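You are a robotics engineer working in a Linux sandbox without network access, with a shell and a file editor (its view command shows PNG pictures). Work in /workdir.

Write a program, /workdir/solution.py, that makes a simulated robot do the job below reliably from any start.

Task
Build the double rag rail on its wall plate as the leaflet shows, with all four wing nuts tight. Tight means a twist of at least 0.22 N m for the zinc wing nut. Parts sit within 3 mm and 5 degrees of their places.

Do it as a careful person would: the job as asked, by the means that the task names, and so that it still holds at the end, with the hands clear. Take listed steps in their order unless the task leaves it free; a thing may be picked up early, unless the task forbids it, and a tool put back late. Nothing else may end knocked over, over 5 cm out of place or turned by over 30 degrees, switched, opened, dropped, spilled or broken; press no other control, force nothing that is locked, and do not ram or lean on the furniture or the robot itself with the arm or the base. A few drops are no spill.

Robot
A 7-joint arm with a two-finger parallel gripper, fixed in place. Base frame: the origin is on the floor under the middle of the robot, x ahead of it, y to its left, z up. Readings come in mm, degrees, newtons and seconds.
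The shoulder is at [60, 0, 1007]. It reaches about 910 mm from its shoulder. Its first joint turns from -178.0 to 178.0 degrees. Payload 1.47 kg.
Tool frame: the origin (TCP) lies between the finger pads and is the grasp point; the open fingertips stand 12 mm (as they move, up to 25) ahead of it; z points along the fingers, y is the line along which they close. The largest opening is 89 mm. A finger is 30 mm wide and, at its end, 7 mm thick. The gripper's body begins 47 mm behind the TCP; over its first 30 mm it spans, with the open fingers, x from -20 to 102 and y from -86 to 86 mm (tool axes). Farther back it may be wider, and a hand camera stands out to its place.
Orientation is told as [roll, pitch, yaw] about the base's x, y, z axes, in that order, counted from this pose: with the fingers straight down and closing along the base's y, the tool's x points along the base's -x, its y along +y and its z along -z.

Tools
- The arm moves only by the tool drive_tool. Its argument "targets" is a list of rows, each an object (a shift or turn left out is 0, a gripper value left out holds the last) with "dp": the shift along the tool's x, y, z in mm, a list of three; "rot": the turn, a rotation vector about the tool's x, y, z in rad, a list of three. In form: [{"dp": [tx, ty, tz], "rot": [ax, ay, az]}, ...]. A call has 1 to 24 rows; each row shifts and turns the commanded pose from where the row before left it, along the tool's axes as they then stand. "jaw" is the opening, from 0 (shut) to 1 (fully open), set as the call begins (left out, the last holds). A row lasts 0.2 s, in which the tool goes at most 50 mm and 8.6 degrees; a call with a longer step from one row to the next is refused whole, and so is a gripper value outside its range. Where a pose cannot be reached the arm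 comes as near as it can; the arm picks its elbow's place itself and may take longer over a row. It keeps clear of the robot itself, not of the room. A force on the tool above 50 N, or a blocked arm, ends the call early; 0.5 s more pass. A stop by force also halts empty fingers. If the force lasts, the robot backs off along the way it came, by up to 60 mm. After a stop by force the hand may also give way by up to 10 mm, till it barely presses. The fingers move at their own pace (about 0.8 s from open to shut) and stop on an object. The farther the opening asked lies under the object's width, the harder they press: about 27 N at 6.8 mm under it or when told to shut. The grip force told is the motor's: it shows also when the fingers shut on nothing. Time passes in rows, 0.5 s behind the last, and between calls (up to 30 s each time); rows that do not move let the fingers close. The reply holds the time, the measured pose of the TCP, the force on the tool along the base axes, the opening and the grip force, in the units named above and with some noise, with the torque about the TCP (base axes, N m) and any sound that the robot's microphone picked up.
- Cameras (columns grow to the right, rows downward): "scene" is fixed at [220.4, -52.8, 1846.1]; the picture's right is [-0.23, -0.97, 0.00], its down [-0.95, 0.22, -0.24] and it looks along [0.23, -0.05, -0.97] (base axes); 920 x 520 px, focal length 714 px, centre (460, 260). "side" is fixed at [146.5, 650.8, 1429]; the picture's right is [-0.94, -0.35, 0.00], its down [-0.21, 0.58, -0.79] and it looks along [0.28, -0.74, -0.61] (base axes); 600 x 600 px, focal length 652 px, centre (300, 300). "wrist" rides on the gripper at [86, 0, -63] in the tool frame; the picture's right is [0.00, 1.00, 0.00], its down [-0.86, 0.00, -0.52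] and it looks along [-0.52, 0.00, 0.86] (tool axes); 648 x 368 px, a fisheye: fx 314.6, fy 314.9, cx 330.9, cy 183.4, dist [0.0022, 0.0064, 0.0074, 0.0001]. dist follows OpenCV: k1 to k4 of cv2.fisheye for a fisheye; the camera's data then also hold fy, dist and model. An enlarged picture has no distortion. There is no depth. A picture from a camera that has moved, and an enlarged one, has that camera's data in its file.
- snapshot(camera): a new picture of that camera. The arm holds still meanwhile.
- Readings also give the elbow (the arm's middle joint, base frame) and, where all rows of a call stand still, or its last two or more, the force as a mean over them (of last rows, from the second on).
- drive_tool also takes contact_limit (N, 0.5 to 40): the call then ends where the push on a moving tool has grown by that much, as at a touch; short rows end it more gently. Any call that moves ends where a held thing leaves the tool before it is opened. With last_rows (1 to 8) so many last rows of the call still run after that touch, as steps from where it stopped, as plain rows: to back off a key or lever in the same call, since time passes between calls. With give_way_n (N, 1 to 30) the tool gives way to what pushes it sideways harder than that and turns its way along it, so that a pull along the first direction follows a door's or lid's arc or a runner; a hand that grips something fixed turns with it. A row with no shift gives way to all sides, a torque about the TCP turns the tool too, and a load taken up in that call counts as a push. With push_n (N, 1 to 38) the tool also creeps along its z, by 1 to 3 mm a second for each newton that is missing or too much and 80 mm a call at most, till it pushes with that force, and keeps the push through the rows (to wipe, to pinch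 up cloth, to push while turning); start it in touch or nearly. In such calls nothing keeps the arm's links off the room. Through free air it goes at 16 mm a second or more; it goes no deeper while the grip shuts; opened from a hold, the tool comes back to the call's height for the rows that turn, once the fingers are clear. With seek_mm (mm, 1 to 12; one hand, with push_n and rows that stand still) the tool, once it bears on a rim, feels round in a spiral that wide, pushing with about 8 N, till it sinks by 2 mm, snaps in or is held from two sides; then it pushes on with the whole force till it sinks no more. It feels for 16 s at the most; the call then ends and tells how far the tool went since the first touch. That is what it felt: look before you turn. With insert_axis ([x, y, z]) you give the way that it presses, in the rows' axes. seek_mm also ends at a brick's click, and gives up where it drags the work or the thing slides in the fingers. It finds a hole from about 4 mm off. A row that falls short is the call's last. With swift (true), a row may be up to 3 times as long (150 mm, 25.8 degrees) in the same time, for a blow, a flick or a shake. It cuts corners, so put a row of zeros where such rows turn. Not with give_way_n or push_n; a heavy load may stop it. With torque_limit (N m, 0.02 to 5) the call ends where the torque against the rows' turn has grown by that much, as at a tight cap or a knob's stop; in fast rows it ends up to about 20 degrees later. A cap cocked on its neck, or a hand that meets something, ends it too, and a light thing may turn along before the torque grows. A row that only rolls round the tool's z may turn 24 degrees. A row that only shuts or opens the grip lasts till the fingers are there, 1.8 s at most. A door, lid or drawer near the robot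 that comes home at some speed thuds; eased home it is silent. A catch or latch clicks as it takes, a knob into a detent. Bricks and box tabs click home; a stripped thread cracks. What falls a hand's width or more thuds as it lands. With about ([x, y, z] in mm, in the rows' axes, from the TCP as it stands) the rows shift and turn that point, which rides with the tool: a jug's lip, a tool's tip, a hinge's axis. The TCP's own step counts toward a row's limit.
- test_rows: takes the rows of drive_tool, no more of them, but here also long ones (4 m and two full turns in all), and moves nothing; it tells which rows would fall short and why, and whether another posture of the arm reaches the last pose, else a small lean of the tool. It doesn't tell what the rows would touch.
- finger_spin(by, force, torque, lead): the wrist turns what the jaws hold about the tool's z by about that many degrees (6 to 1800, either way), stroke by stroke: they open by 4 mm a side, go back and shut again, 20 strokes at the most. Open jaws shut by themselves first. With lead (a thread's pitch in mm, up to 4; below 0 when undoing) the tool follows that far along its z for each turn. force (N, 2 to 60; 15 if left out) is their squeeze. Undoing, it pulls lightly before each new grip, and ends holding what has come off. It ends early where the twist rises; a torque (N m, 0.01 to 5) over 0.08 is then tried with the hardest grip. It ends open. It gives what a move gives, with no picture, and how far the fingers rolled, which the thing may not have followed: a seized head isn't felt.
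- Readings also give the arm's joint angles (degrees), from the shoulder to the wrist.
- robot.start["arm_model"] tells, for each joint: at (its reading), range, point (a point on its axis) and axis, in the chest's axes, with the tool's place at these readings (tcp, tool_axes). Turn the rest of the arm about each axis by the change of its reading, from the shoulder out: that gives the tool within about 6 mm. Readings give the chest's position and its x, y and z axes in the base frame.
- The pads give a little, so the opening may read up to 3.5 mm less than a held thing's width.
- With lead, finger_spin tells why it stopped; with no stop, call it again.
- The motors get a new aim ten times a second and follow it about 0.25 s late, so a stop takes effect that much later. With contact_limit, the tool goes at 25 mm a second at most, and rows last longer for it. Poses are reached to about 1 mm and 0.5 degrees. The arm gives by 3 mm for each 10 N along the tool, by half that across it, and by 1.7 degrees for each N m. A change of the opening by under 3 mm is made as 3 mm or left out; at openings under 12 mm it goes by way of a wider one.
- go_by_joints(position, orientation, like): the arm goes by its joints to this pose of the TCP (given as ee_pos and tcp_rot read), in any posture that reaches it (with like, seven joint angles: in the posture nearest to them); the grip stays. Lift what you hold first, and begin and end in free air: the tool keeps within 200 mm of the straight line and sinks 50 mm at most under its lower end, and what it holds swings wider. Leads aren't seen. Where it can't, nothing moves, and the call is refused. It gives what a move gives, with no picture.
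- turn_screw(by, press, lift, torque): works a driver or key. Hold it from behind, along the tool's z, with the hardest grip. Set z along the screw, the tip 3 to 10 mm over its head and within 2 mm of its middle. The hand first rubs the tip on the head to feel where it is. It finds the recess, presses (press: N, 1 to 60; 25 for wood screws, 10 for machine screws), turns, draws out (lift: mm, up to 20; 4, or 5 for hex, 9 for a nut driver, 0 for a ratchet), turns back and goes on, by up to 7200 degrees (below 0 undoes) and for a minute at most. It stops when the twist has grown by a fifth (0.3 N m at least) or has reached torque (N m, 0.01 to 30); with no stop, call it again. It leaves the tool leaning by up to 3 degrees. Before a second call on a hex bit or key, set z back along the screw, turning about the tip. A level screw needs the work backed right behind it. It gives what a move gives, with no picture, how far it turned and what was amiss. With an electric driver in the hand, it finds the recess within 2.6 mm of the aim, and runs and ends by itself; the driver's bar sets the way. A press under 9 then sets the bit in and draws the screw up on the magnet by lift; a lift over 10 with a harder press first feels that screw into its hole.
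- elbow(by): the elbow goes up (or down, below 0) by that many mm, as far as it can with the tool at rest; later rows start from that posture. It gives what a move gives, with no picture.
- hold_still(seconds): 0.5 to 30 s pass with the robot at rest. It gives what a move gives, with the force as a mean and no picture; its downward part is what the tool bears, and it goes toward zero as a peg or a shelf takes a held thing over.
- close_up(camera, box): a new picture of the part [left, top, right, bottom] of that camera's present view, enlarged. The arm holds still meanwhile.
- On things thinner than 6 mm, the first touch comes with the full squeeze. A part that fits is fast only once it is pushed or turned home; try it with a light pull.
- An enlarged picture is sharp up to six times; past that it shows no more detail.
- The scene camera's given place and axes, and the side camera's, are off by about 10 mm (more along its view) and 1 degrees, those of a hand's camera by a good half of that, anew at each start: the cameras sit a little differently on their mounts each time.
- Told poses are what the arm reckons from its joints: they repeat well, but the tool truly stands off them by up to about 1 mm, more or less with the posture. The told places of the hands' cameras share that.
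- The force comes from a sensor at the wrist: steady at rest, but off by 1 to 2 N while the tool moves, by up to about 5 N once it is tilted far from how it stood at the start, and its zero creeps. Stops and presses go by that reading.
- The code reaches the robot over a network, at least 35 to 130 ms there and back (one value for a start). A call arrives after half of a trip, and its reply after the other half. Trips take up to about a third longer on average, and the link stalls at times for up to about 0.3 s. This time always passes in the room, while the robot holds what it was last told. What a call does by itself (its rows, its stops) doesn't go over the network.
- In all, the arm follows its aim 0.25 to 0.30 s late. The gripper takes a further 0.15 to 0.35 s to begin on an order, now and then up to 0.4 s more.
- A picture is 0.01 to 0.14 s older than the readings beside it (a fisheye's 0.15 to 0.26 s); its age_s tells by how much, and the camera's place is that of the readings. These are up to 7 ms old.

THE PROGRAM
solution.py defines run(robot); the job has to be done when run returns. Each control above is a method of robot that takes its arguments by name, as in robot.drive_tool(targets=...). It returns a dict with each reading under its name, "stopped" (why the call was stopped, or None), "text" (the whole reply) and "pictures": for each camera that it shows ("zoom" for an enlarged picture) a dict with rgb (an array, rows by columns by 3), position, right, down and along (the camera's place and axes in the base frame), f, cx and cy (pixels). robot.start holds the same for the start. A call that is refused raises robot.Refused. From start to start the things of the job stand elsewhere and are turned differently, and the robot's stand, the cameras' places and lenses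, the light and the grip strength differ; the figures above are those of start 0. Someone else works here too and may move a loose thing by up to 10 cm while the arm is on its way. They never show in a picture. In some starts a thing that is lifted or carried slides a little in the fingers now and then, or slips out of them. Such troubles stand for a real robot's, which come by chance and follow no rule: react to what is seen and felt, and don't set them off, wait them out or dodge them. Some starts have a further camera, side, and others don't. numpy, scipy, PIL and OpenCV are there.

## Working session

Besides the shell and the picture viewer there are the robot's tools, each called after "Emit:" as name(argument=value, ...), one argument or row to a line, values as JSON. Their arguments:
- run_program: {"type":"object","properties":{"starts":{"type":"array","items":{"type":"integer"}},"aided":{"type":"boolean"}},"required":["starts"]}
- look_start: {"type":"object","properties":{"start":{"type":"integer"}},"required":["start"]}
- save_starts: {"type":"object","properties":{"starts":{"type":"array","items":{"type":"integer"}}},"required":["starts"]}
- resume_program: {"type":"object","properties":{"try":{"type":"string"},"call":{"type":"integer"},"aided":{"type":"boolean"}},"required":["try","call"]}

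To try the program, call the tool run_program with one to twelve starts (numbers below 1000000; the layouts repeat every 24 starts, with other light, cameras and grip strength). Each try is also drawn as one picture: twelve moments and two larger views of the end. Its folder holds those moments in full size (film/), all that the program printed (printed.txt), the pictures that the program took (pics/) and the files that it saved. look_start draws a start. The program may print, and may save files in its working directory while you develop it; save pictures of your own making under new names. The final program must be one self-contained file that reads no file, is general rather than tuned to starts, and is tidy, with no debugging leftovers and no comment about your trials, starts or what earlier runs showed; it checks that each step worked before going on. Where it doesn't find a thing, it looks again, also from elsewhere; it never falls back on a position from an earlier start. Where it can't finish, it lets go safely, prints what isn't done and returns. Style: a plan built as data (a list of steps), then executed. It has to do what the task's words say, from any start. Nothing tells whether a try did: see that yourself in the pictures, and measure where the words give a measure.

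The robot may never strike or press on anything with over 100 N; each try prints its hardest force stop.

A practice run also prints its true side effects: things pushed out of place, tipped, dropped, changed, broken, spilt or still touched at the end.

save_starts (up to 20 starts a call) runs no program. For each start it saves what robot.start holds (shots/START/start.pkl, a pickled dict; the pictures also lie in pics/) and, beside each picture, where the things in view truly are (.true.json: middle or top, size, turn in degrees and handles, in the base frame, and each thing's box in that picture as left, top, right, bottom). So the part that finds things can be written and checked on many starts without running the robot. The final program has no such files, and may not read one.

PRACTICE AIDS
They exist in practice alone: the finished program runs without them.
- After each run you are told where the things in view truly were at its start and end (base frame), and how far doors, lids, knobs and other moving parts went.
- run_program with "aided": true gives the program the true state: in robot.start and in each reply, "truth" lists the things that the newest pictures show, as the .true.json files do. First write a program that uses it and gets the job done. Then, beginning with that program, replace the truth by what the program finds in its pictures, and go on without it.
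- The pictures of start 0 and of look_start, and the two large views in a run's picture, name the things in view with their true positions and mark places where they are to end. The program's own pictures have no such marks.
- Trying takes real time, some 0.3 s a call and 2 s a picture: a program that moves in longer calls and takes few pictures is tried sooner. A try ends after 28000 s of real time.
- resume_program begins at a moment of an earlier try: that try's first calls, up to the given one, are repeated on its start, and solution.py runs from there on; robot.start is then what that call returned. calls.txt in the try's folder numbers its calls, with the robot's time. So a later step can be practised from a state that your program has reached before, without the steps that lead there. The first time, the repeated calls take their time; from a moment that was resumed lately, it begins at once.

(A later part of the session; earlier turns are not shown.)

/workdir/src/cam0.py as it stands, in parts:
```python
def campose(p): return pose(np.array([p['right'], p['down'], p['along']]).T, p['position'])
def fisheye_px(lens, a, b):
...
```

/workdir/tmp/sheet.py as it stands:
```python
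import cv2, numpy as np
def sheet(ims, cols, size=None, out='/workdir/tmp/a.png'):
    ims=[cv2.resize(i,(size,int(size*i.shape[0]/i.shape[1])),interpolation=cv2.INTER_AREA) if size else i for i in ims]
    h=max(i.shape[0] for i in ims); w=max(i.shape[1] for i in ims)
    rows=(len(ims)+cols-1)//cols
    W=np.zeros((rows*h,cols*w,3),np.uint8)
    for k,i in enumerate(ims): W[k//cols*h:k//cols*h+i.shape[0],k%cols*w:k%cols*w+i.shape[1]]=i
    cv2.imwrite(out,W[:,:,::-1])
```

View /workdir/tmp/a.png

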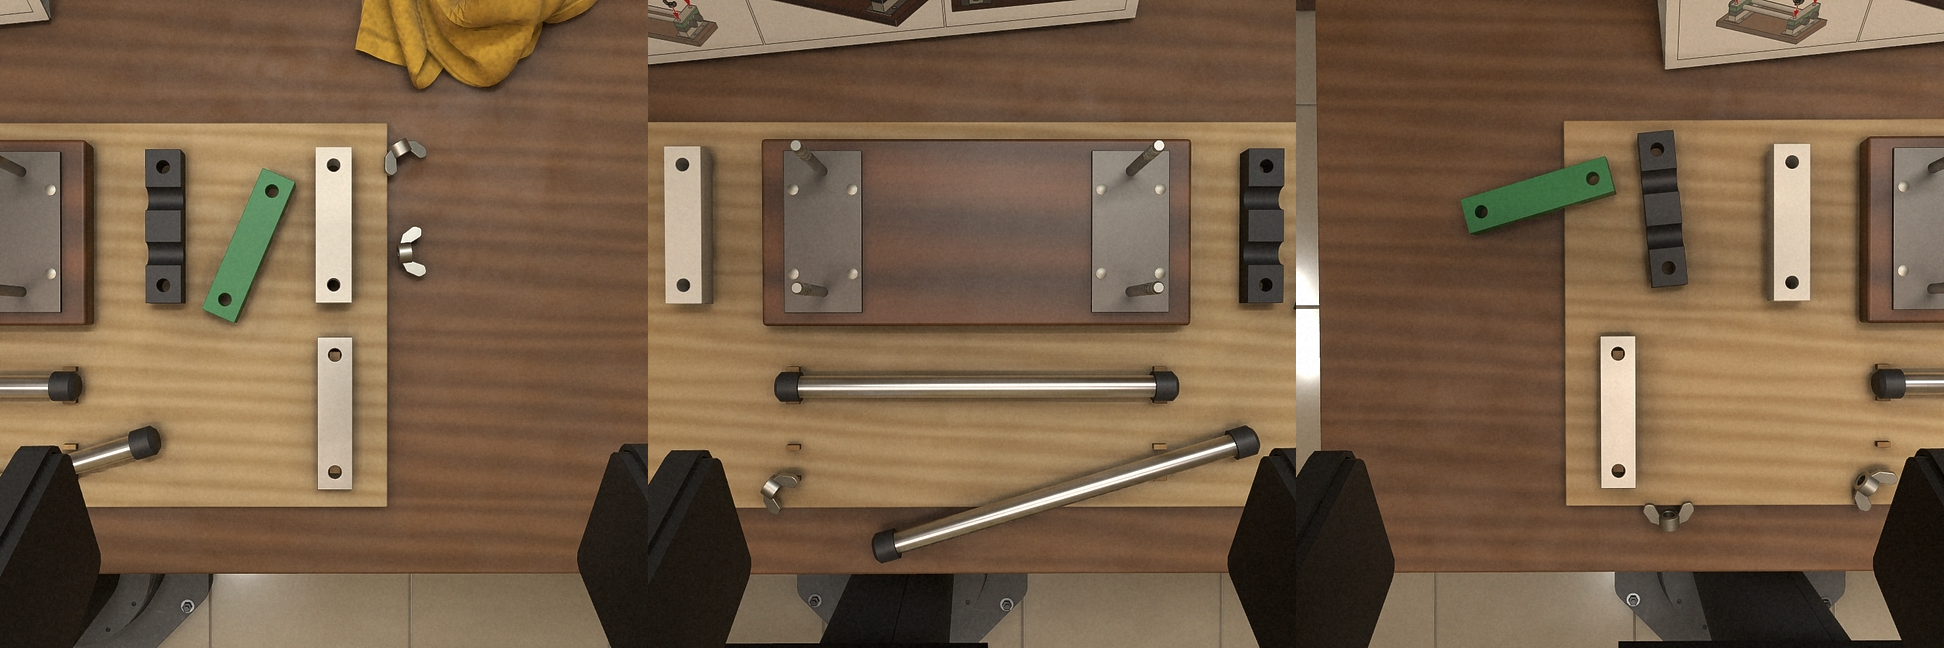

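View /workdir/tmp/b.png

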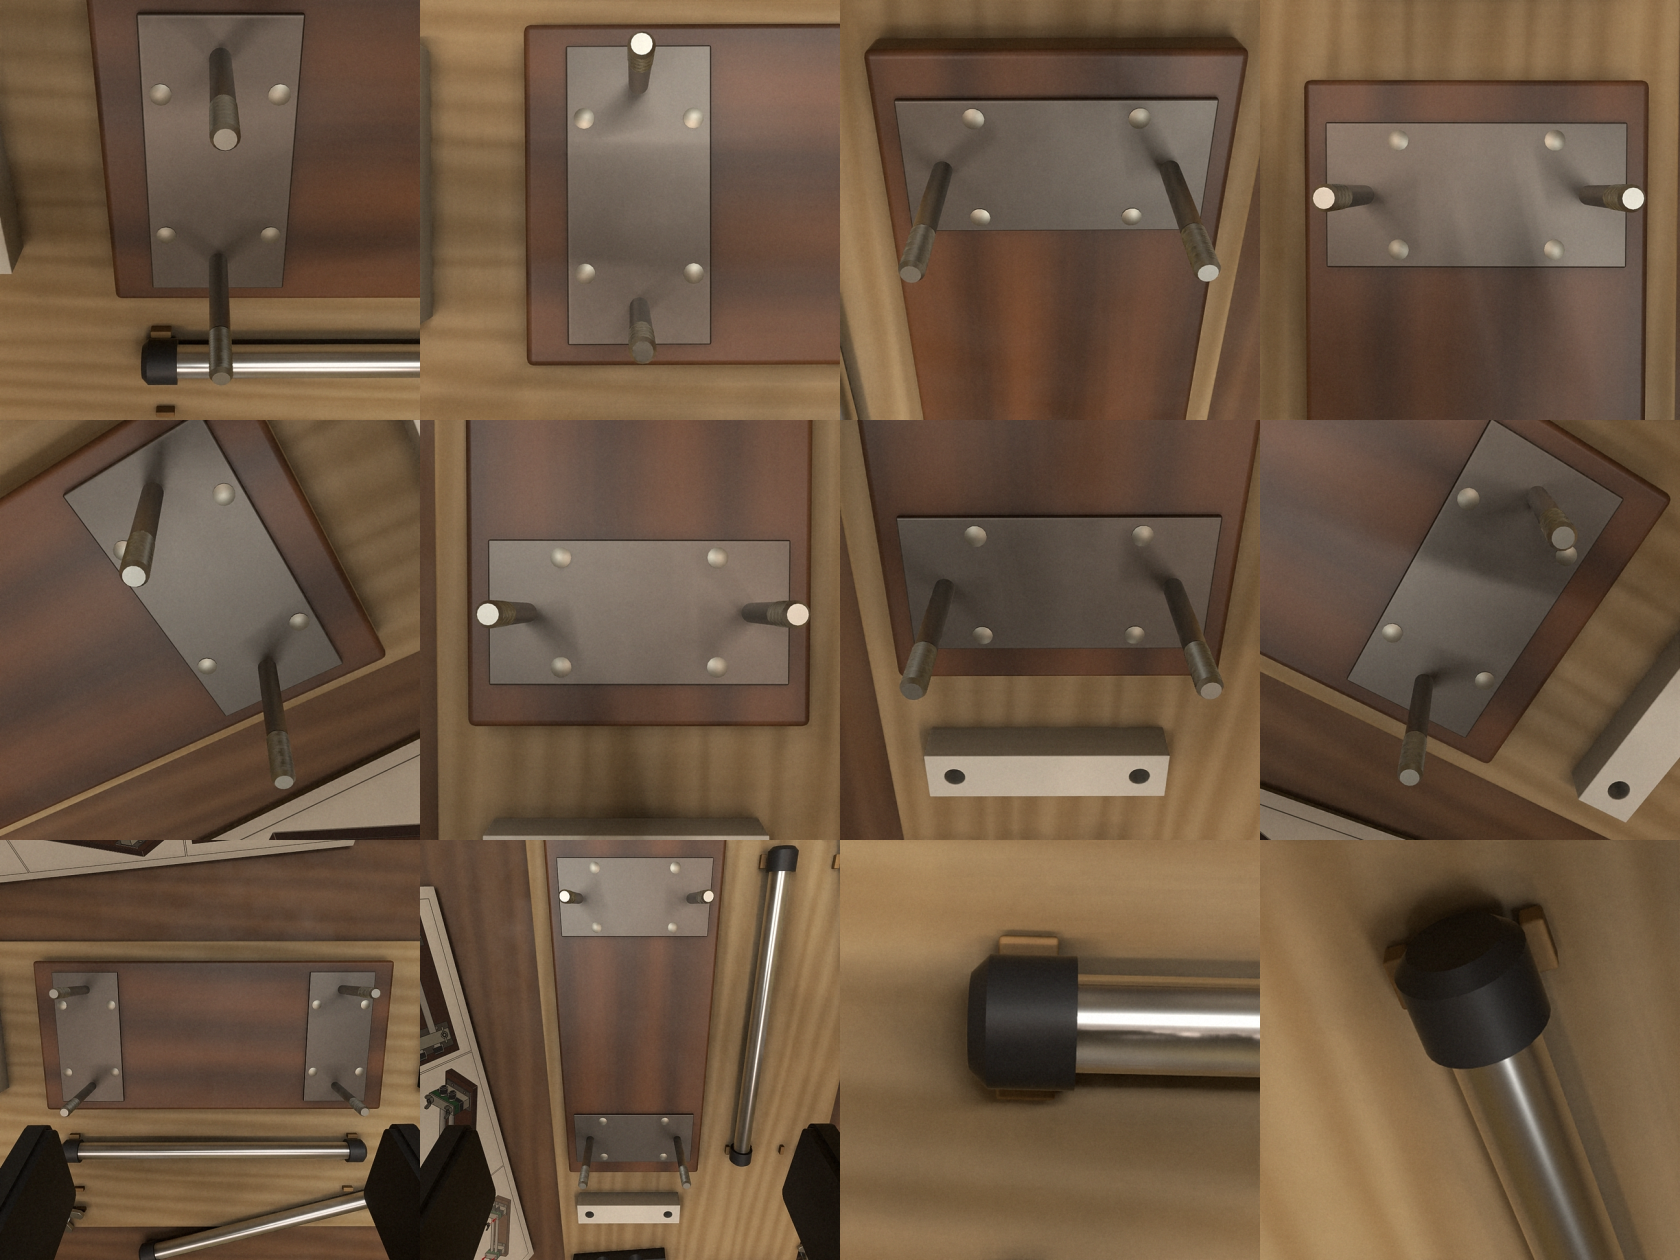

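View /workdir/tmp/c.png

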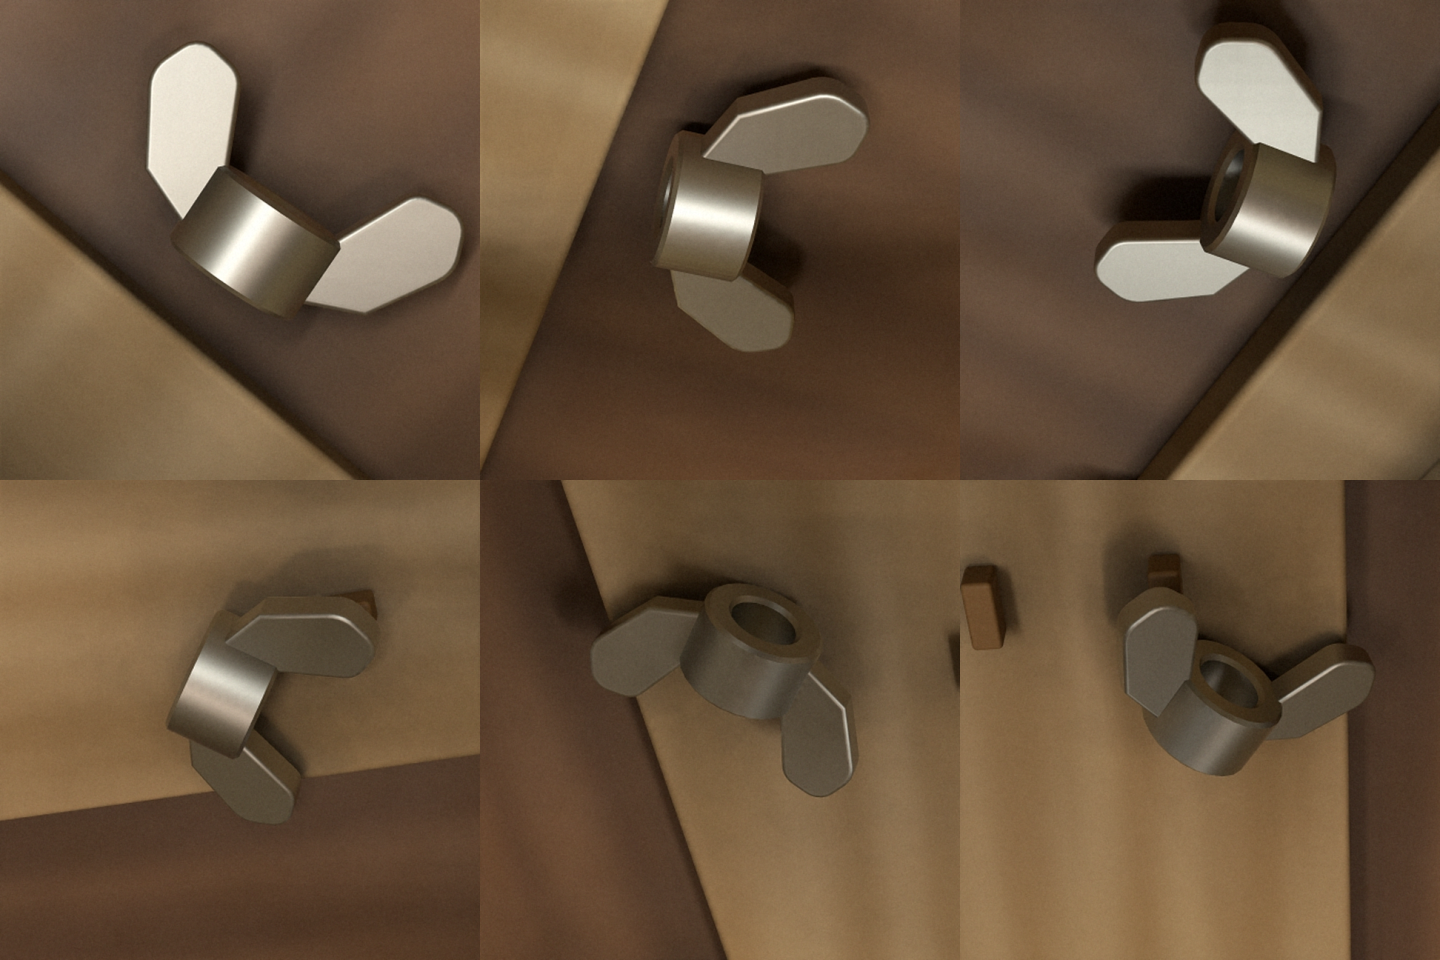

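```bash
cd /workdir/src && cat > 10_math.py <<'E'
import itertools
import math
from dataclasses import dataclass, field

import cv2
import numpy as np
from scipy.spatial.transform import Rotation

# ---------------------------------------------------------------------------
# Vectors and poses (mm and degrees; a pose is a 4x4 matrix)
# ---------------------------------------------------------------------------

X, Y, Z = np.eye(3)
inv = np.linalg.inv
norm = np.linalg.norm


def unit(v):
    return v / np.maximum(norm(v, axis=-1, keepdims=True), 1e-12)


def wrap(angle):
    return (angle + 180.0) % 360.0 - 180.0


def heading(v):
    return math.degrees(math.atan2(v[1], v[0]))


def angle_between(a, b):
    return math.degrees(math.atan2(norm(np.cross(a, b)), np.dot(a, b)))


def pose(axes=None, place=None):
    T = np.eye(4)
    if axes is not None:
        T[:3, :3] = axes
    if place is not None:
        T[:3, 3] = place
    return T


def shift(v):
    return pose(place=v)


def turn(rotation_vector, about=None):
    """Rotation by a vector in degrees, round the origin or round a point."""
    T = pose(Rotation.from_rotvec(rotation_vector, degrees=True).as_matrix())
    return T if about is None else shift(about) @ T @ shift(-np.asarray(about))


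def rotation_of(T):
    return Rotation.from_matrix(T[:3, :3]).as_rotvec(degrees=True)


def frame(place, z, x):
    """Pose with that z axis and an x axis as near to x as can be."""
    z = unit(np.asarray(z, float))
    y = unit(np.cross(z, x))
    return pose(np.column_stack([np.cross(y, z), y, z]), place)


def apply(T, points):
    return np.asarray(points, float) @ T[:3, :3].T + T[:3, 3]


def bearing(angle):
    return turn(Z * angle)[:3, 0]


E
cat > 20_shape.py <<'E'
# ---------------------------------------------------------------------------
# Shapes: what a part's edges look like, and what it hides
# ---------------------------------------------------------------------------

class Shape:
    """Samples along sharp edges, round rods (whose outline depends on the view) and convex solids."""

    def __init__(self, step):
        self.step = step
        self.points, self.tangents = np.zeros((0, 3)), np.zeros((0, 3))
        self.rods, self.solids = [], []

    def add(self, points, tangents):
        self.points = np.vstack([self.points, points])
        self.tangents = np.vstack([self.tangents, np.broadcast_to(unit(tangents), points.shape)])

    def spread(self, a, b):
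        n = max(1, round(norm(b - a) / self.step))
        return a + np.outer((np.arange(n) + 0.5) / n, b - a)

    def line(self, a, b):
        self.add(self.spread(a, b), b - a)

    def ring(self, centre, axis, radius):
        n = max(16, round(3 * math.pi * radius / self.step))
        t = np.arange(n) * 2 * math.pi / n
        u, v = frame(centre, axis, X + Y + Z)[:3, :2].T
        spokes = np.outer(np.cos(t), u) + np.outer(np.sin(t), v)
        self.add(centre + radius * spokes, np.cross(axis, spokes))

    def solid(self, outline, extent):
        """A convex outline drawn out along a vector."""
        sides = unit(np.cross(np.roll(outline, -1, 0) - outline, extent))
        sides *= np.sign(np.sum(sides * (outline - outline.mean(0)), 1))[:, None]
        normals = np.vstack([sides, unit(extent), -unit(extent)])
        corners = np.vstack([outline, outline + extent])
        self.solids.append((normals, (corners @ normals.T).max(0)))

    def prism(self, outline, extent, creases=None):
        """The edges of an outline drawn out along a vector; creases lists its sharp corners."""
        for i, corner in enumerate(outline):
            self.line(outline[i - 1], corner)
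            self.line(outline[i - 1] + extent, corner + extent)
            if creases is None or i in creases:
                self.line(corner, corner + extent)

    def box(self, low, high, edges=True):
        (x0, y0, z0), (x1, y1, z1) = low, high
        outline = np.array([[x0, y0, z0], [x1, y0, z0], [x1, y1, z0], [x0, y1, z0]], float)
        self.solid(outline, Z * (z1 - z0))
        if edges:
            self.prism(outline, Z * (z1 - z0))

    def rod(self, a, b, radius):
        self.rods.append((self.spread(a, b), unit(b - a), radius))
        t = np.arange(16) * math.pi / 8
        u, v = frame(a, b - a, X + Y + Z)[:3, :2].T
        self.solid(a + radius * (np.outer(np.cos(t), u) + np.outer(np.sin(t), v)), b - a)

    def edges_from(self, eye):
        """The edge samples and their tangents, as seen from a point in the shape's frame."""
        points, tangents = [self.points], [self.tangents]
        for spine, axis, radius in self.rods:
            across = eye - spine[0] - axis * np.dot(eye - spine[0], axis)
            k = min(radius / max(norm(across), 1e-6), 1.0)
            for side in (-1, 1):
                points.append(spine + radius * (k * unit(across)
                                                + side * math.sqrt(1 - k * k) * np.cross(axis, unit(across))))
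                tangents.append(np.broadcast_to(axis, spine.shape))
        return np.vstack(points), np.vstack(tangents)

    def hides(self, points, eye):
        """Which of the points (in the shape's frame) lie behind or in one of its solids."""
        hidden = np.zeros(len(points), bool)
        for normals, offsets in self.solids:
            rate = (eye - points) @ normals.T
            at = (offsets - 0.15 - points @ normals.T) / np.where(np.abs(rate) < 1e-9, 1e-9, rate)
            enter = np.where(rate < 0, at, 0).max(1, initial=0)
            leave = np.where(rate >= 0, at, 1).min(1, initial=1)
            hidden |= enter < leave
        return hidden


E
cat > 30_fit.py <<'E'
# ---------------------------------------------------------------------------
# Pictures, and fitting shapes to their edges
# ---------------------------------------------------------------------------

def camera_pose(picture):
    axes = np.column_stack([picture["right"], picture["down"], picture["along"]])
    return pose(Rotation.from_matrix(axes).as_matrix(), picture["position"])


class View:
    """A picture without distortion, with its camera's pose and the things known to block the sight."""

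    def __init__(self, picture, camera, blockers=()):
        self.camera, self.blockers = camera, list(blockers)
        self.f, self.centre = picture["f"], np.array([picture["cx"], picture["cy"]]) - 0.5
        self.rgb = cv2.GaussianBlur(picture["rgb"].astype(np.float32), (0, 0), 0.7)
        self.tone = np.sqrt(self.rgb + 4.0)
        self.size = np.array(self.rgb.shape[1::-1])

    def pixels(self, points):
        q = apply(inv(self.camera), points)
        return q[..., :2] / np.maximum(q[..., 2:], 1e-3) * self.f + self.centre

    def shows(self, points, margin=3):
        px = self.pixels(points)
        seen = np.all((px > margin) & (px < self.size - 1 - margin), axis=1)
        for shape, T in self.blockers:
            seen &= ~shape.hides(apply(inv(T), points), apply(inv(T), self.camera[:3, 3]))
        return seen

    def sample(self, image, px):
        px = px.astype(np.float32)
        return cv2.remap(image, px[..., 0], px[..., 1], cv2.INTER_LINEAR, borderMode=cv2.BORDER_REPLICATE)

    def visible_edges(self, shape, T):
        eye = apply(inv(T), self.camera[:3, 3])
        points, tangents = shape.edges_from(eye)
        world = apply(T, points)
        seen = ~shape.hides(points, eye) & self.shows(world)
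        seen &= norm(np.cross(tangents, unit(eye - points)), axis=1) > 0.25
        return world[seen], tangents[seen] @ T[:3, :3].T

    def find_edges(self, points, tangents, reach):
        """Looks across each edge sample for steps in the picture, up to reach mm to either side.

        Returns the steps' offsets (pixels) and strengths (0 to 1), and how each sample's own
        offset grows as it moves in the base frame.
        """
        px = self.pixels(points)
        along = unit(self.pixels(points + 0.1 * tangents) - px)
        across = along[:, ::-1] * [1, -1]
        gain = np.column_stack([np.sum((self.pixels(points + 0.1 * a) - px) * across, 1) * 10 for a in (X, Y, Z)])
        half = int(reach * np.median(norm(gain, axis=1))) + 4
        steps = np.arange(-half, half + 1)
        track = px[:, None] + steps[None, :, None] * across[:, None]
        profile = sum(self.sample(self.tone, track + k * along[:, None]) for k in (-3, -1.5, 0, 1.5, 3)) / 5
        slope = norm(profile[:, 2:] - profile[:, :-2], axis=2)
        left, mid, right = slope[:, :-2], slope[:, 1:-1], slope[:, 2:]
        peaks = np.where((mid >= left) & (mid > right), mid, 0)
        offsets = steps[2:-2] + 0.5 * (left - right) / np.minimum(left - 2 * mid + right, -1e-6)
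        best = np.argsort(-peaks, axis=1)[:, :5]
        peaks, offsets = np.take_along_axis(peaks, best, 1), np.take_along_axis(offsets, best, 1)
        floor = 2.0 * np.percentile(slope, 30) + 0.05
        excess = np.maximum(peaks - floor, 0)
        return np.where(peaks > 0, offsets, 0), excess / (excess + 0.25), gain


def settle_on_edges(jacobian, offsets, strengths, spread, prior, pull):
    """The small motion that lays edge samples on the steps found, by annealed soft matching."""
    motion = np.zeros(jacobian.shape[1])
    for sigma in np.geomspace(max(spread, 1.0), max(spread / 4, 0.8), 8):
        miss = offsets - (jacobian @ motion)[:, None]
        weight = strengths * np.exp(-0.5 * (miss / sigma) ** 2)
        weight /= weight.sum(1, keepdims=True) + 0.15
        total = weight.sum(1)
        motion = np.linalg.solve(jacobian.T @ (jacobian * total[:, None]) / sigma ** 2 + prior,
                                 jacobian.T @ (weight * offsets).sum(1) / sigma ** 2 + prior @ pull)
    miss = offsets - (jacobian @ motion)[:, None]
    return motion, float(np.mean((strengths * np.exp(-0.5 * (miss / 1.2) ** 2)).max(1)))


def motion_jacobian(points, gain, pivot):
    return np.hstack([gain, np.cross(points - pivot, gain) * math.pi / 180])


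def moved(T, motion):
    return shift(motion[:3]) @ turn(motion[3:6], T[:3, 3]) @ T


def fit(shape, guess, views, reaches=(3.0, 1.5, 0.7), slack=(20, 20, 20, 20, 20, 20)):
    """The pose near guess at which the shape's edges lie on the pictures' edges, and a score of 0 to 1.

    slack tells how far the pose may stray: mm along, then degrees about, the base's x, y and z.
    """
    T, score = guess, 0.0
    prior = np.diag(8.0 / np.square(slack))
    for reach in reaches:
        found = []
        for view in views:
            points, tangents = view.visible_edges(shape, T)
            if len(points) >= 10:
                offsets, strengths, gain = view.find_edges(points, tangents, reach)
                found.append((motion_jacobian(points, gain, T[:3, 3]), offsets, strengths))
        if not found:
            return T, 0.0
        jacobian, offsets, strengths = (np.vstack(part) for part in zip(*found))
        spread = 0.5 * reach * np.median(norm(jacobian[:, :3], axis=1))
        back = np.concatenate([guess[:3, 3] - T[:3, 3], rotation_of(guess @ inv(T))])
        motion, score = settle_on_edges(jacobian, offsets, strengths, spread, prior, back)
        T = moved(T, motion)
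    return T, score


E
cat > ../tmp/geo.py <<'E'
import sys, pickle
sys.path.insert(0,'/workdir/tmp')
from sheet import sheet
for f in ('10_math','20_shape','30_fit'): exec(open(f'/workdir/src/{f}.py').read())
def draw(view, items):
    im=np.clip(view.rgb*1.3,0,255).astype(np.uint8).copy()
    for shape,T in items:
        p,_=view.visible_edges(shape,T)
        for u in view.pixels(p): cv2.circle(im,(int(u[0]*16),int(u[1]*16)),16,(0,255,255),-1,cv2.LINE_AA,4)
    return im
def plate(sx=110,sy=43,w=28,l=58,zs=18,rx=21,ry=30,rr=3.7,rt=3.1,top=85,rs=4):
    s=Shape(3.0)
    s.box((-155,-67.5,0),(155,67.5,16),edges=False)
    for a in (-1,1):
        o=np.array([[a*sx-w,-l,zs],[a*sx+w,-l,zs],[a*sx+w,l,zs],[a*sx-w,l,zs]],float)
        for i in range(4): s.add(o[i-1]+np.outer((np.arange(20)+.5)/20,o[i]-o[i-1]),o[i]-o[i-1])
        for b in (-1,1):
            for c in (-1,1): s.ring(np.array([a*sx+c*rx,b*ry,zs]),Z,rr)
            s.ring(np.array([a*sx,b*sy,top]),Z,rt)
            s.rod(np.array([a*sx,b*sy,18.]),np.array([a*sx,b*sy,84.]),rs)
    return s
def bundle(build, params, free, T, logs, cams, M=np.eye(4), cal=True, reaches=(8,5,3,2,1,.7,.5,.5), perview=False):
    params=dict(params)
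    for it,reach in enumerate(reaches):
        shape=build(**params); J=[];O=[];S=[]
        views=[View(l,c@M) for l,c in zip(logs,cams)]
        for k,v in enumerate(views):
            eye=apply(inv(T),v.camera[:3,3]); P,Tg=shape.edges_from(eye); W=apply(T,P)
            seen=~shape.hides(P,eye)&v.shows(W)&(norm(np.cross(Tg,unit(eye-P)),axis=1)>.25)
            o,s,g=v.find_edges(W[seen],Tg[seen]@T[:3,:3].T,reach)
            cols=[motion_jacobian(W[seen],g,T[:3,3])]
            q=apply(inv(v.camera),W[seen]); gc=g@v.camera[:3,:3]
            cols.append(-motion_jacobian(q,gc,np.zeros(3))*(1 if cal else 0))
            for n in free:
                P2,_=build(**{**params,n:params[n]+1e-4}).edges_from(eye)
                cols.append(np.sum(((P2-P)[seen]@T[:3,:3].T)*g,1)[:,None]*1e4*(it>=2))
            if perview:
                for j in range(len(views)): cols.append(cols[0]*(j==k))
            J.append(np.hstack(cols));O.append(o);S.append(s)
        J,O,S=np.vstack(J),np.vstack(O),np.vstack(S)
        pr=[0.01]*12+[0.3]*len(free)+([8,8,8,100,100,100]*len(views) if perview else [])
        m,score=settle_on_edges(J,O,S,0.5*reach*np.median(norm(J[:,:3],axis=1)),np.diag(pr),np.zeros(J.shape[1]))
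        T=moved(T,m[:6]); M=M@shift(m[6:9])@turn(m[9:12])
        for n,d in zip(free,m[12:]): params[n]+=d
        if perview:
            for j in range(len(views)):
                d=m[12+len(free)+6*j:][:6]; cams[j]=inv(shift(d[:3])@turn(d[3:],T[:3,3]))@cams[j]
    return T,M,params,score,[View(l,c@M) for l,c in zip(logs,cams)]
E
cd /workdir; cat > tmp/g1.py <<'E'
exec(open('/workdir/tmp/geo.py').read())
np.set_printoptions(precision=2,suppress=True)
D=pickle.load(open('/workdir/runs/006_start0/log.pkl','rb')); L=[l for l in D['log'] if l['tag'].startswith('plate')]
for l in D['log'][::3]:
    H=inv(l['tool'])@camera_pose(l); print(l['tag'],H[:3,3],rotation_of(H),(camera_pose(l)[:3,3]-apply(l['tool'],[86,0,-63])))
P=dict(sx=110,sy=43,w=28,l=58,zs=18,rx=21,ry=30,rr=3.7,rt=3.1,top=85,rs=4)
T0=shift([510,-120,749])@turn(Z*-90)
for name,cams in (('cam',[camera_pose(l) for l in L]),('tool',[l['tool']@D['mount'] for l in L])):
    T,M,p,sc,V=bundle(plate,P,'sx sy w l zs rx ry rr rt rs'.split(),T0,L,cams,reaches=(12,8,5,3,2,1,.7,.5,.5))
    print(name,sc,T[:3,3],rotation_of(T),'M',M[:3,3],rotation_of(M),{k:round(float(v),2) for k,v in p.items()})
    for v in V:
        T2,s=fit(plate(**p),T,[v],(1,.7,.5)); e=apply(T,[-110,0,50]); print('   ',round(s,2),apply(T2,[-110,0,50])-e,rotation_of(T2@inv(T)))
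    if name=='cam': sheet([draw(v,[(plate(**p),T)]) for v in (V[0],V[3],V[7])],3)
E
python3 tmp/g1.py
```

```text
survey [ 85.66  -0.41 -63.31] [-24.41 -24.37  87.54] [-0.45  0.41  0.09]
plate [ 85.64  -0.38 -63.35] [-24.45 -24.33  87.55] [-0.37  0.38  0.35]
plate [ 86.48  -0.64 -62.8 ] [-24.47 -24.4   87.54] [-0.64  0.51  0.07]
plate [ 85.91   0.64 -62.95] [-24.34 -24.39  87.61] [-0.64  0.09 -0.05]
plateall [ 85.82   0.54 -63.08] [-24.31 -24.46  87.59] [-0.54  0.19  0.05]
spacer [ 85.77   0.94 -62.79] [-24.35 -24.48  87.5 ] [-0.95  0.22 -0.19]
saddle [ 85.39   0.62 -62.94] [-24.34 -24.38  87.51] [-0.73  0.48 -0.01]
clamp [ 86.3    0.66 -63.16] [-24.4  -24.4   87.55] [-0.66  0.33  0.14]
strap [ 85.63   0.19 -63.2 ] [-24.3  -24.41  87.53] [-0.32  0.24  0.24]
cap [ 85.58   0.66 -63.04] [-24.38 -24.44  87.53] [-0.59  0.5   0.08]
cap2 [ 86.44   0.61 -62.96] [-24.41 -24.4   87.53] [-0.74  0.14 -0.08]
nut [ 86.39   0.47 -63.21] [-24.4  -24.45  87.55] [-0.59  0.2   0.18]
nut2 [ 85.74   0.68 -62.97] [-24.32 -24.47  87.55] [-0.66  0.31 -0.01]
cam 0.7010082205058564 [ 509.15 -120.39  748.78] [ -0.03  -0.06 -89.97] M [-3.05  1.83  3.38] [-0.48  0.14  0.1 ] {'sx': 110.02, 'sy': 43.05, 'w': 27.53, 'l': 57.55, 'zs': 20.28, 'rx': 21.0, 'ry': 29.88, 'rr': 3.47, 'rt': 2.96, 'top': 85.0, 'rs': 3.83}
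    0.76 [ 0.19 -0.16  0.37] [-0.01  0.04  0.04]
    0.75 [ 0.04  0.15 -0.17] [-0.03 -0.03  0.02]
    0.76 [-0.13  0.16  0.1 ] [-0.04 -0.06  0.02]
    0.77 [ 0.03  0.05 -0.15] [ 0.04 -0.01  0.01]
    0.78 [ 0.02 -0.03  0.21] [-0.01 -0.02  0.01]
    0.78 [ 0.25  0.06 -0.  ] [-0.11  0.05  0.02]
    0.69 [-0.03 -0.11  0.08] [0.09 0.1  0.03]
    0.69 [-0.04  0.12 -0.02] [-0.04  0.05  0.03]
    0.76 [-0.11  0.06 -0.43] [-0.08 -0.04  0.01]
    0.7 [ 0.1  -0.06 -0.18] [ 0.15  0.04 -0.  ]
tool 0.7133811029179288 [ 509.26 -120.44  748.89] [ -0.03   0.03 -90.11] M [-3.18  2.64  3.77] [-0.42  0.05  0.26] {'sx': 109.88, 'sy': 42.92, 'w': 27.43, 'l': 57.39, 'zs': 20.58, 'rx': 20.88, 'ry': 29.93, 'rr': 3.56, 'rt': 2.96, 'top': 85.0, 'rs': 3.83}
    0.77 [0.25 0.03 0.13] [-0.02  0.02  0.02]
    0.74 [ 0.11  0.03 -0.45] [ 0.03 -0.02  0.05]
    0.76 [-0.01 -0.06  0.12] [-0.01 -0.09  0.05]
    0.78 [ 0.02 -0.11 -0.06] [0.02 0.01 0.01]
    0.79 [-0.06 -0.01 -0.15] [-0.03 -0.05  0.04]
    0.77 [-0.07 -0.11 -0.02] [-0.14  0.01  0.03]
    0.69 [ 0.1  -0.01  0.32] [0.12 0.1  0.08]
    0.71 [-0.05  0.15 -0.17] [0.02 0.04 0.02]
    0.75 [-0.06  0.05 -0.17] [-0.05  0.02 -0.02]
    0.7 [ 0.09 -0.06 -0.09] [0.09 0.07 0.02]
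```

View /workdir/tmp/a.png

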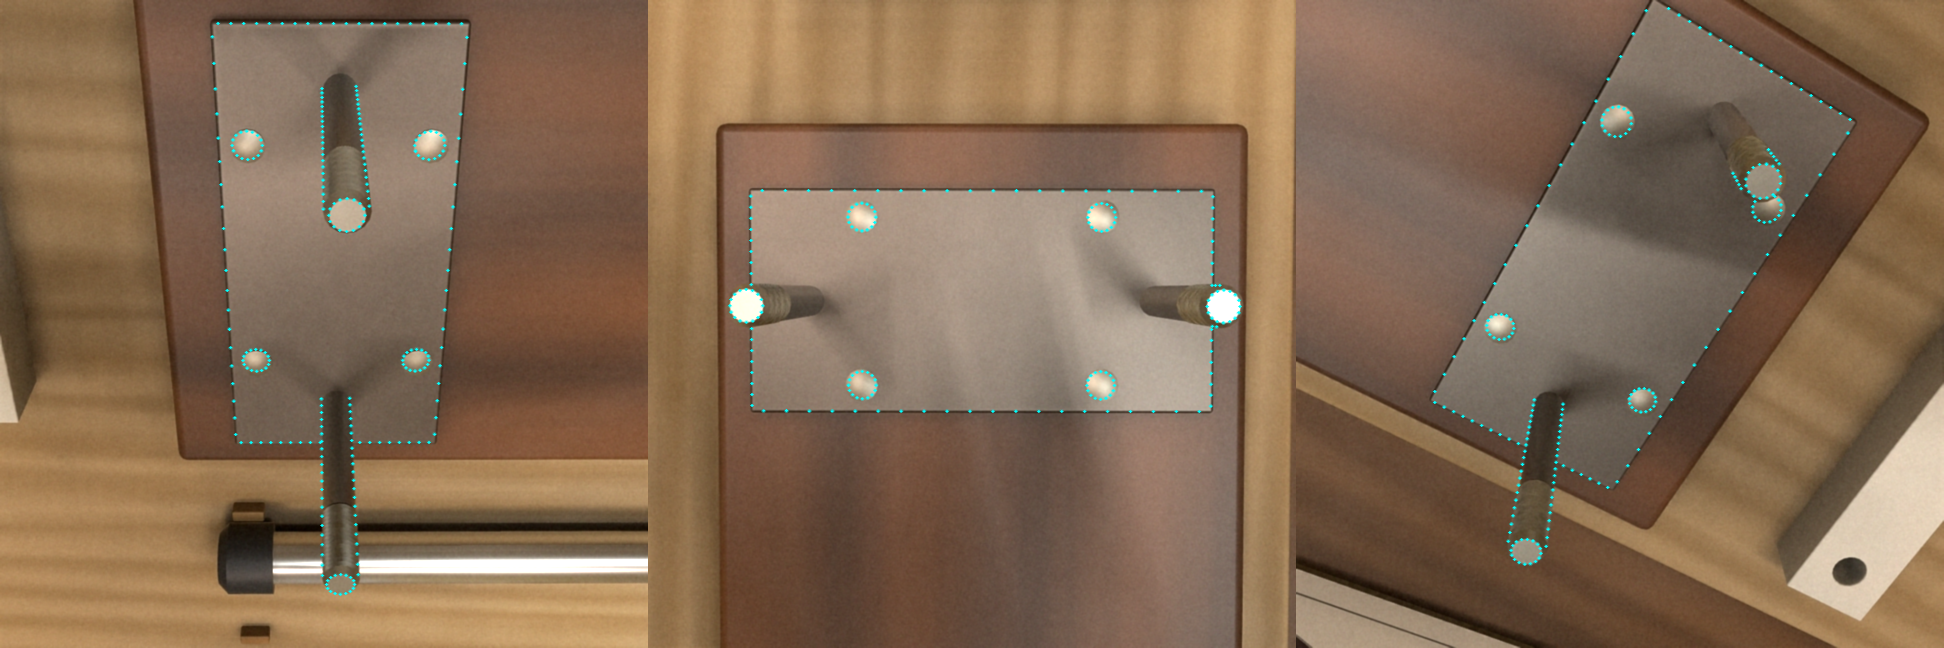

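```bash
cd /workdir; cat > tmp/g2.py <<'E'
exec(open('/workdir/tmp/geo.py').read())
np.set_printoptions(precision=2,suppress=True)
D=pickle.load(open('/workdir/runs/006_start0/log.pkl','rb'))
M=shift([-3.05,1.83,3.38])@turn([-0.48,0.14,0.1])
class Fixed(Shape):
    def spread(s,a,b):
        n=max(1,round(round(norm(b-a)+0.37)/s.step)); n=min(n,40) if n<8 else 4*round(n/4.001)
        return a+np.outer((np.arange(n)+.5)/n,b-a)
def block(l=56,w=13,h=10,hx=43,hr=5):
    s=Fixed(2.5); s.box((-l,-w,-h),(l,w,h))
    for a in (-1,1):
        for z in (-h,h): s.ring(np.array([a*hx,0,z]),Z,hr)
    return s
def grooved(l=56,w=13,h=7.5,hx=43,hr=5,gx=20,gr=8.2,gz=8):
    s=Fixed(2.5); t0=math.asin((gz-h)/gr); t=np.linspace(t0,math.pi-t0,9)
    arc=lambda c:[[c+gr*math.cos(a),-w,gz-gr*math.sin(a)] for a in t]
    o=np.array([[-l,-w,h],[-l,-w,-h],[l,-w,-h],[l,-w,h]]+arc(gx)+arc(-gx))
    s.prism(o,Y*2*w,[0,1,2,3,4,12,13,21])
    s.box((-l,-w,-h),(l,w,gz-gr),False)
    for a,b in ((-l,-gx-gr),(-gx+gr,gx-gr),(gx+gr,l)): s.box((a,-w,-h),(b,w,h),False)
    for a in (-1,1):
        for z in (-h,h): s.ring(np.array([a*hx,0,z]),Z,hr)
    return s
def bar(l=146,r=8,cr=11,c0=128,c1=143,er=8):
    s=Fixed(2.5); s.rod(-X*c0,X*c0,r)
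    for a in (-1,1):
        s.rod(a*X*c0,a*X*c1,cr); s.ring(a*X*c0,X,cr); s.ring(a*X*c1,X,cr); s.ring(a*X*l,X,er); s.ring(a*X*c0,X,r)
    return s
def nut(r=7.9,h=10,rb=4,t=1.7,ch=0.5,**k):
    s=Fixed(1.0)
    s.rod(Z*ch,Z*(h-ch),r)
    for z in (ch,h-ch): s.ring(Z*z,Z,r)
    for z in (0,h): s.ring(Z*z,Z,rb)
    W=np.array([[k[f'x{i}'],-t,k[f'z{i}']] for i in range(len(k)//2)])
    for a in (-1,1):
        o=W*[a,1,1]; s.prism(o,Y*2*t,[1]); s.solid(o,Y*2*t)
    return s
if __name__=='__main__':
  ims=[]
  def do(tag,build,P,free,T0,reaches=(5,3,2,1,.7,.5,.5)):
    L=[l for l in D['log'] if l['tag'] in tag.split()]
    T,_,p,sc,V=bundle(build,P,free.split(),T0,L,[camera_pose(l) for l in L],M,cal=False,perview=True,reaches=reaches)
    print(tag,round(sc,2),T[:3,3],rotation_of(T@inv(T0)),{k:round(float(v),2) for k,v in p.items()})
    return [draw(v,[(build(**p),T)]) for v in V]
  ims+=do('spacer',block,dict(l=56,w=13,h=10,hx=43,hr=5),'l w hx hr',shift([515,90,759]))[1:2]
  ims+=do('strap',block,dict(l=56,w=13,h=2,hx=43,hr=5),'l w hx hr',shift([378,215,760]))[1:2]
  G=dict(l=56,w=13,h=7.5,hx=43,hr=5,gx=20,gr=8.2,gz=8)
  ims+=do('saddle',grooved,G,'l w h hx hr gx gr gz',shift([526,182,756.5])@turn(Z*5))[1:2]
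  ims+=do('clamp',grooved,G,'l w h hx hr gx gr gz',shift([501,-392,756.5])@turn(Z*-23)@turn(X*180))[1:2]
  ims+=do('cap cap2',bar,dict(l=146,r=8,cr=11,c0=128,c1=143,er=8),'l r cr c0 c1 er',shift([398,-120,760])@turn(Z*90))[1:2]
  L=[l for l in D['log'] if l['tag']=='nut']; v=View(L[0],camera_pose(L[0])@M)
  def back(u,z):
    d=v.camera[:3,:3]@np.append((np.array(u)*648/480-v.centre)/v.f,1); return v.camera[:3,3]+d*(z-v.camera[2,3])/d[2]
  hub=np.array([back(u,747.7) for u in ((220,166),(340,243),(289,316),(171,240))])
  T0=frame((hub[2]+hub[3])/2,hub[0]+hub[1]-hub[2]-hub[3],hub[0]-hub[1]); print(apply(inv(T0),hub))
  W=apply(inv(T0),[back(u,749.4) for u in ((183,217),(147,169),(148,78),(157,61),(186,43),(205,44),(232,68),(238,85),(231,165))]); print(W)
  P=dict(r=7.7,h=10,rb=4,t=1.7,ch=.5)
  for i,w in enumerate(W): P[f'x{i}']=w[0];P[f'z{i}']=w[2]
  ims+=do('nut',nut,P,' '.join(P),T0,(1.5,1,.7,.5,.3,.3,.3))
  sheet(ims,4,480)
E
python3 tmp/g2.py; python3 -c "
import pickle,numpy as np
for s in range(0,24,2):
    d=pickle.load(open(f'/workdir/shots/{s}/start.pkl','rb')); w=d['pictures']['wrist']; print(np.round(w['position']-d['ee_pos'],1), w['along'], w['cx'], w['cy'], w['rgb'].shape)"
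```

```text
spacer 0.84 [514.24  89.57 756.79] [-0.33 -0.09 -0.  ] {'l': 56.4, 'w': 13.03, 'h': 10.0, 'hx': 43.41, 'hr': 4.84}
strap 0.91 [377.4  214.61 758.06] [-0.05 -0.17  0.01] {'l': 56.09, 'w': 12.76, 'h': 2.0, 'hx': 43.36, 'hr': 5.07}
saddle 0.86 [525.34 181.66 755.98] [ 0.04 -0.01  0.33] {'l': 56.02, 'w': 13.01, 'h': 7.27, 'hx': 43.09, 'hr': 4.93, 'gx': 20.03, 'gr': 8.65, 'gz': 7.99}
clamp 0.85 [ 499.6  -391.78  755.58] [-0.02  0.08 -0.42] {'l': 56.11, 'w': 12.9, 'h': 7.43, 'hx': 43.14, 'hr': 4.88, 'gx': 20.04, 'gr': 8.53, 'gz': 8.19}
cap cap2 0.7 [ 396.91 -119.78  758.3 ] [-0.26  0.87  0.09] {'l': 145.69, 'r': 8.07, 'cr': 11.04, 'c0': 128.51, 'c1': 142.67, 'er': 8.01}
[[ 7.59  0.    9.34]
 [-7.59  0.    9.67]
 [-7.52  0.    0.12]
 [ 7.52  0.   -0.12]]
[[ 7.86  1.7   2.83]
 [13.79  1.7   4.92]
 [18.93  1.7  12.86]
 [19.12  1.7  14.84]
 [17.65  1.7  18.06]
 [15.96  1.7  19.07]
 [12.27  1.7  18.59]
 [10.77  1.7  17.48]
 [ 6.73  1.7  10.18]]
nut 0.59 [ 494.77 -503.31  748.25] [-1.42  0.4   0.28] {'r': 7.98, 'h': 9.63, 'rb': 4.82, 't': 1.94, 'ch': 0.3, 'x0': 7.71, 'z0': 2.34, 'x1': 13.78, 'z1': 4.84, 'x2': 18.64, 'z2': 12.86, 'x3': 18.73, 'z3': 14.84, 'x4': 17.4, 'z4': 18.03, 'x5': 16.16, 'z5': 18.96, 'x6': 12.18, 'z6': 18.43, 'x7': 10.9, 'z7': 17.37, 'x8': 7.66, 'z8': 10.53}
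[-86.8   0.4  62.9] [ 5.172e-01 -2.000e-04 -8.558e-01] 330.9 183.4 (368, 648, 3)
[-85.5  -0.1  63.2] [ 0.5145 -0.0013 -0.8575] 330.9 183.4 (368, 648, 3)
[-86.3  -0.4  63.1] [ 0.5161 -0.0012 -0.8565] 330.9 183.4 (368, 648, 3)
[-86.   -1.3  63.3] [ 5.169e-01  8.000e-04 -8.560e-01] 330.9 183.4 (368, 648, 3)
[-86.3   1.1  63. ] [ 0.5184 -0.0009 -0.8551] 330.9 183.4 (368, 648, 3)
[-86.7   0.8  63. ] [ 0.5182  0.0025 -0.8553] 330.9 183.4 (368, 648, 3)
[-86.7   0.8  62.9] [ 5.182e-01 -3.000e-04 -8.553e-01] 330.9 183.4 (368, 648, 3)
[-85.5  -0.5  62.6] [ 5.190e-01 -2.000e-04 -8.548e-01] 330.9 183.4 (368, 648, 3)
[-87.   -0.5  63.1] [ 0.5164  0.0013 -0.8564] 330.9 183.4 (368, 648, 3)
[-86.2   1.1  63. ] [ 0.5174  0.0009 -0.8558] 330.9 183.4 (368, 648, 3)
[-87.1  -0.8  62.7] [ 0.5191  0.0011 -0.8547] 330.9 183.4 (368, 648, 3)
[-86.8  -0.8  63.1] [ 0.5158  0.0012 -0.8568] 330.9 183.4 (368, 648, 3)
```

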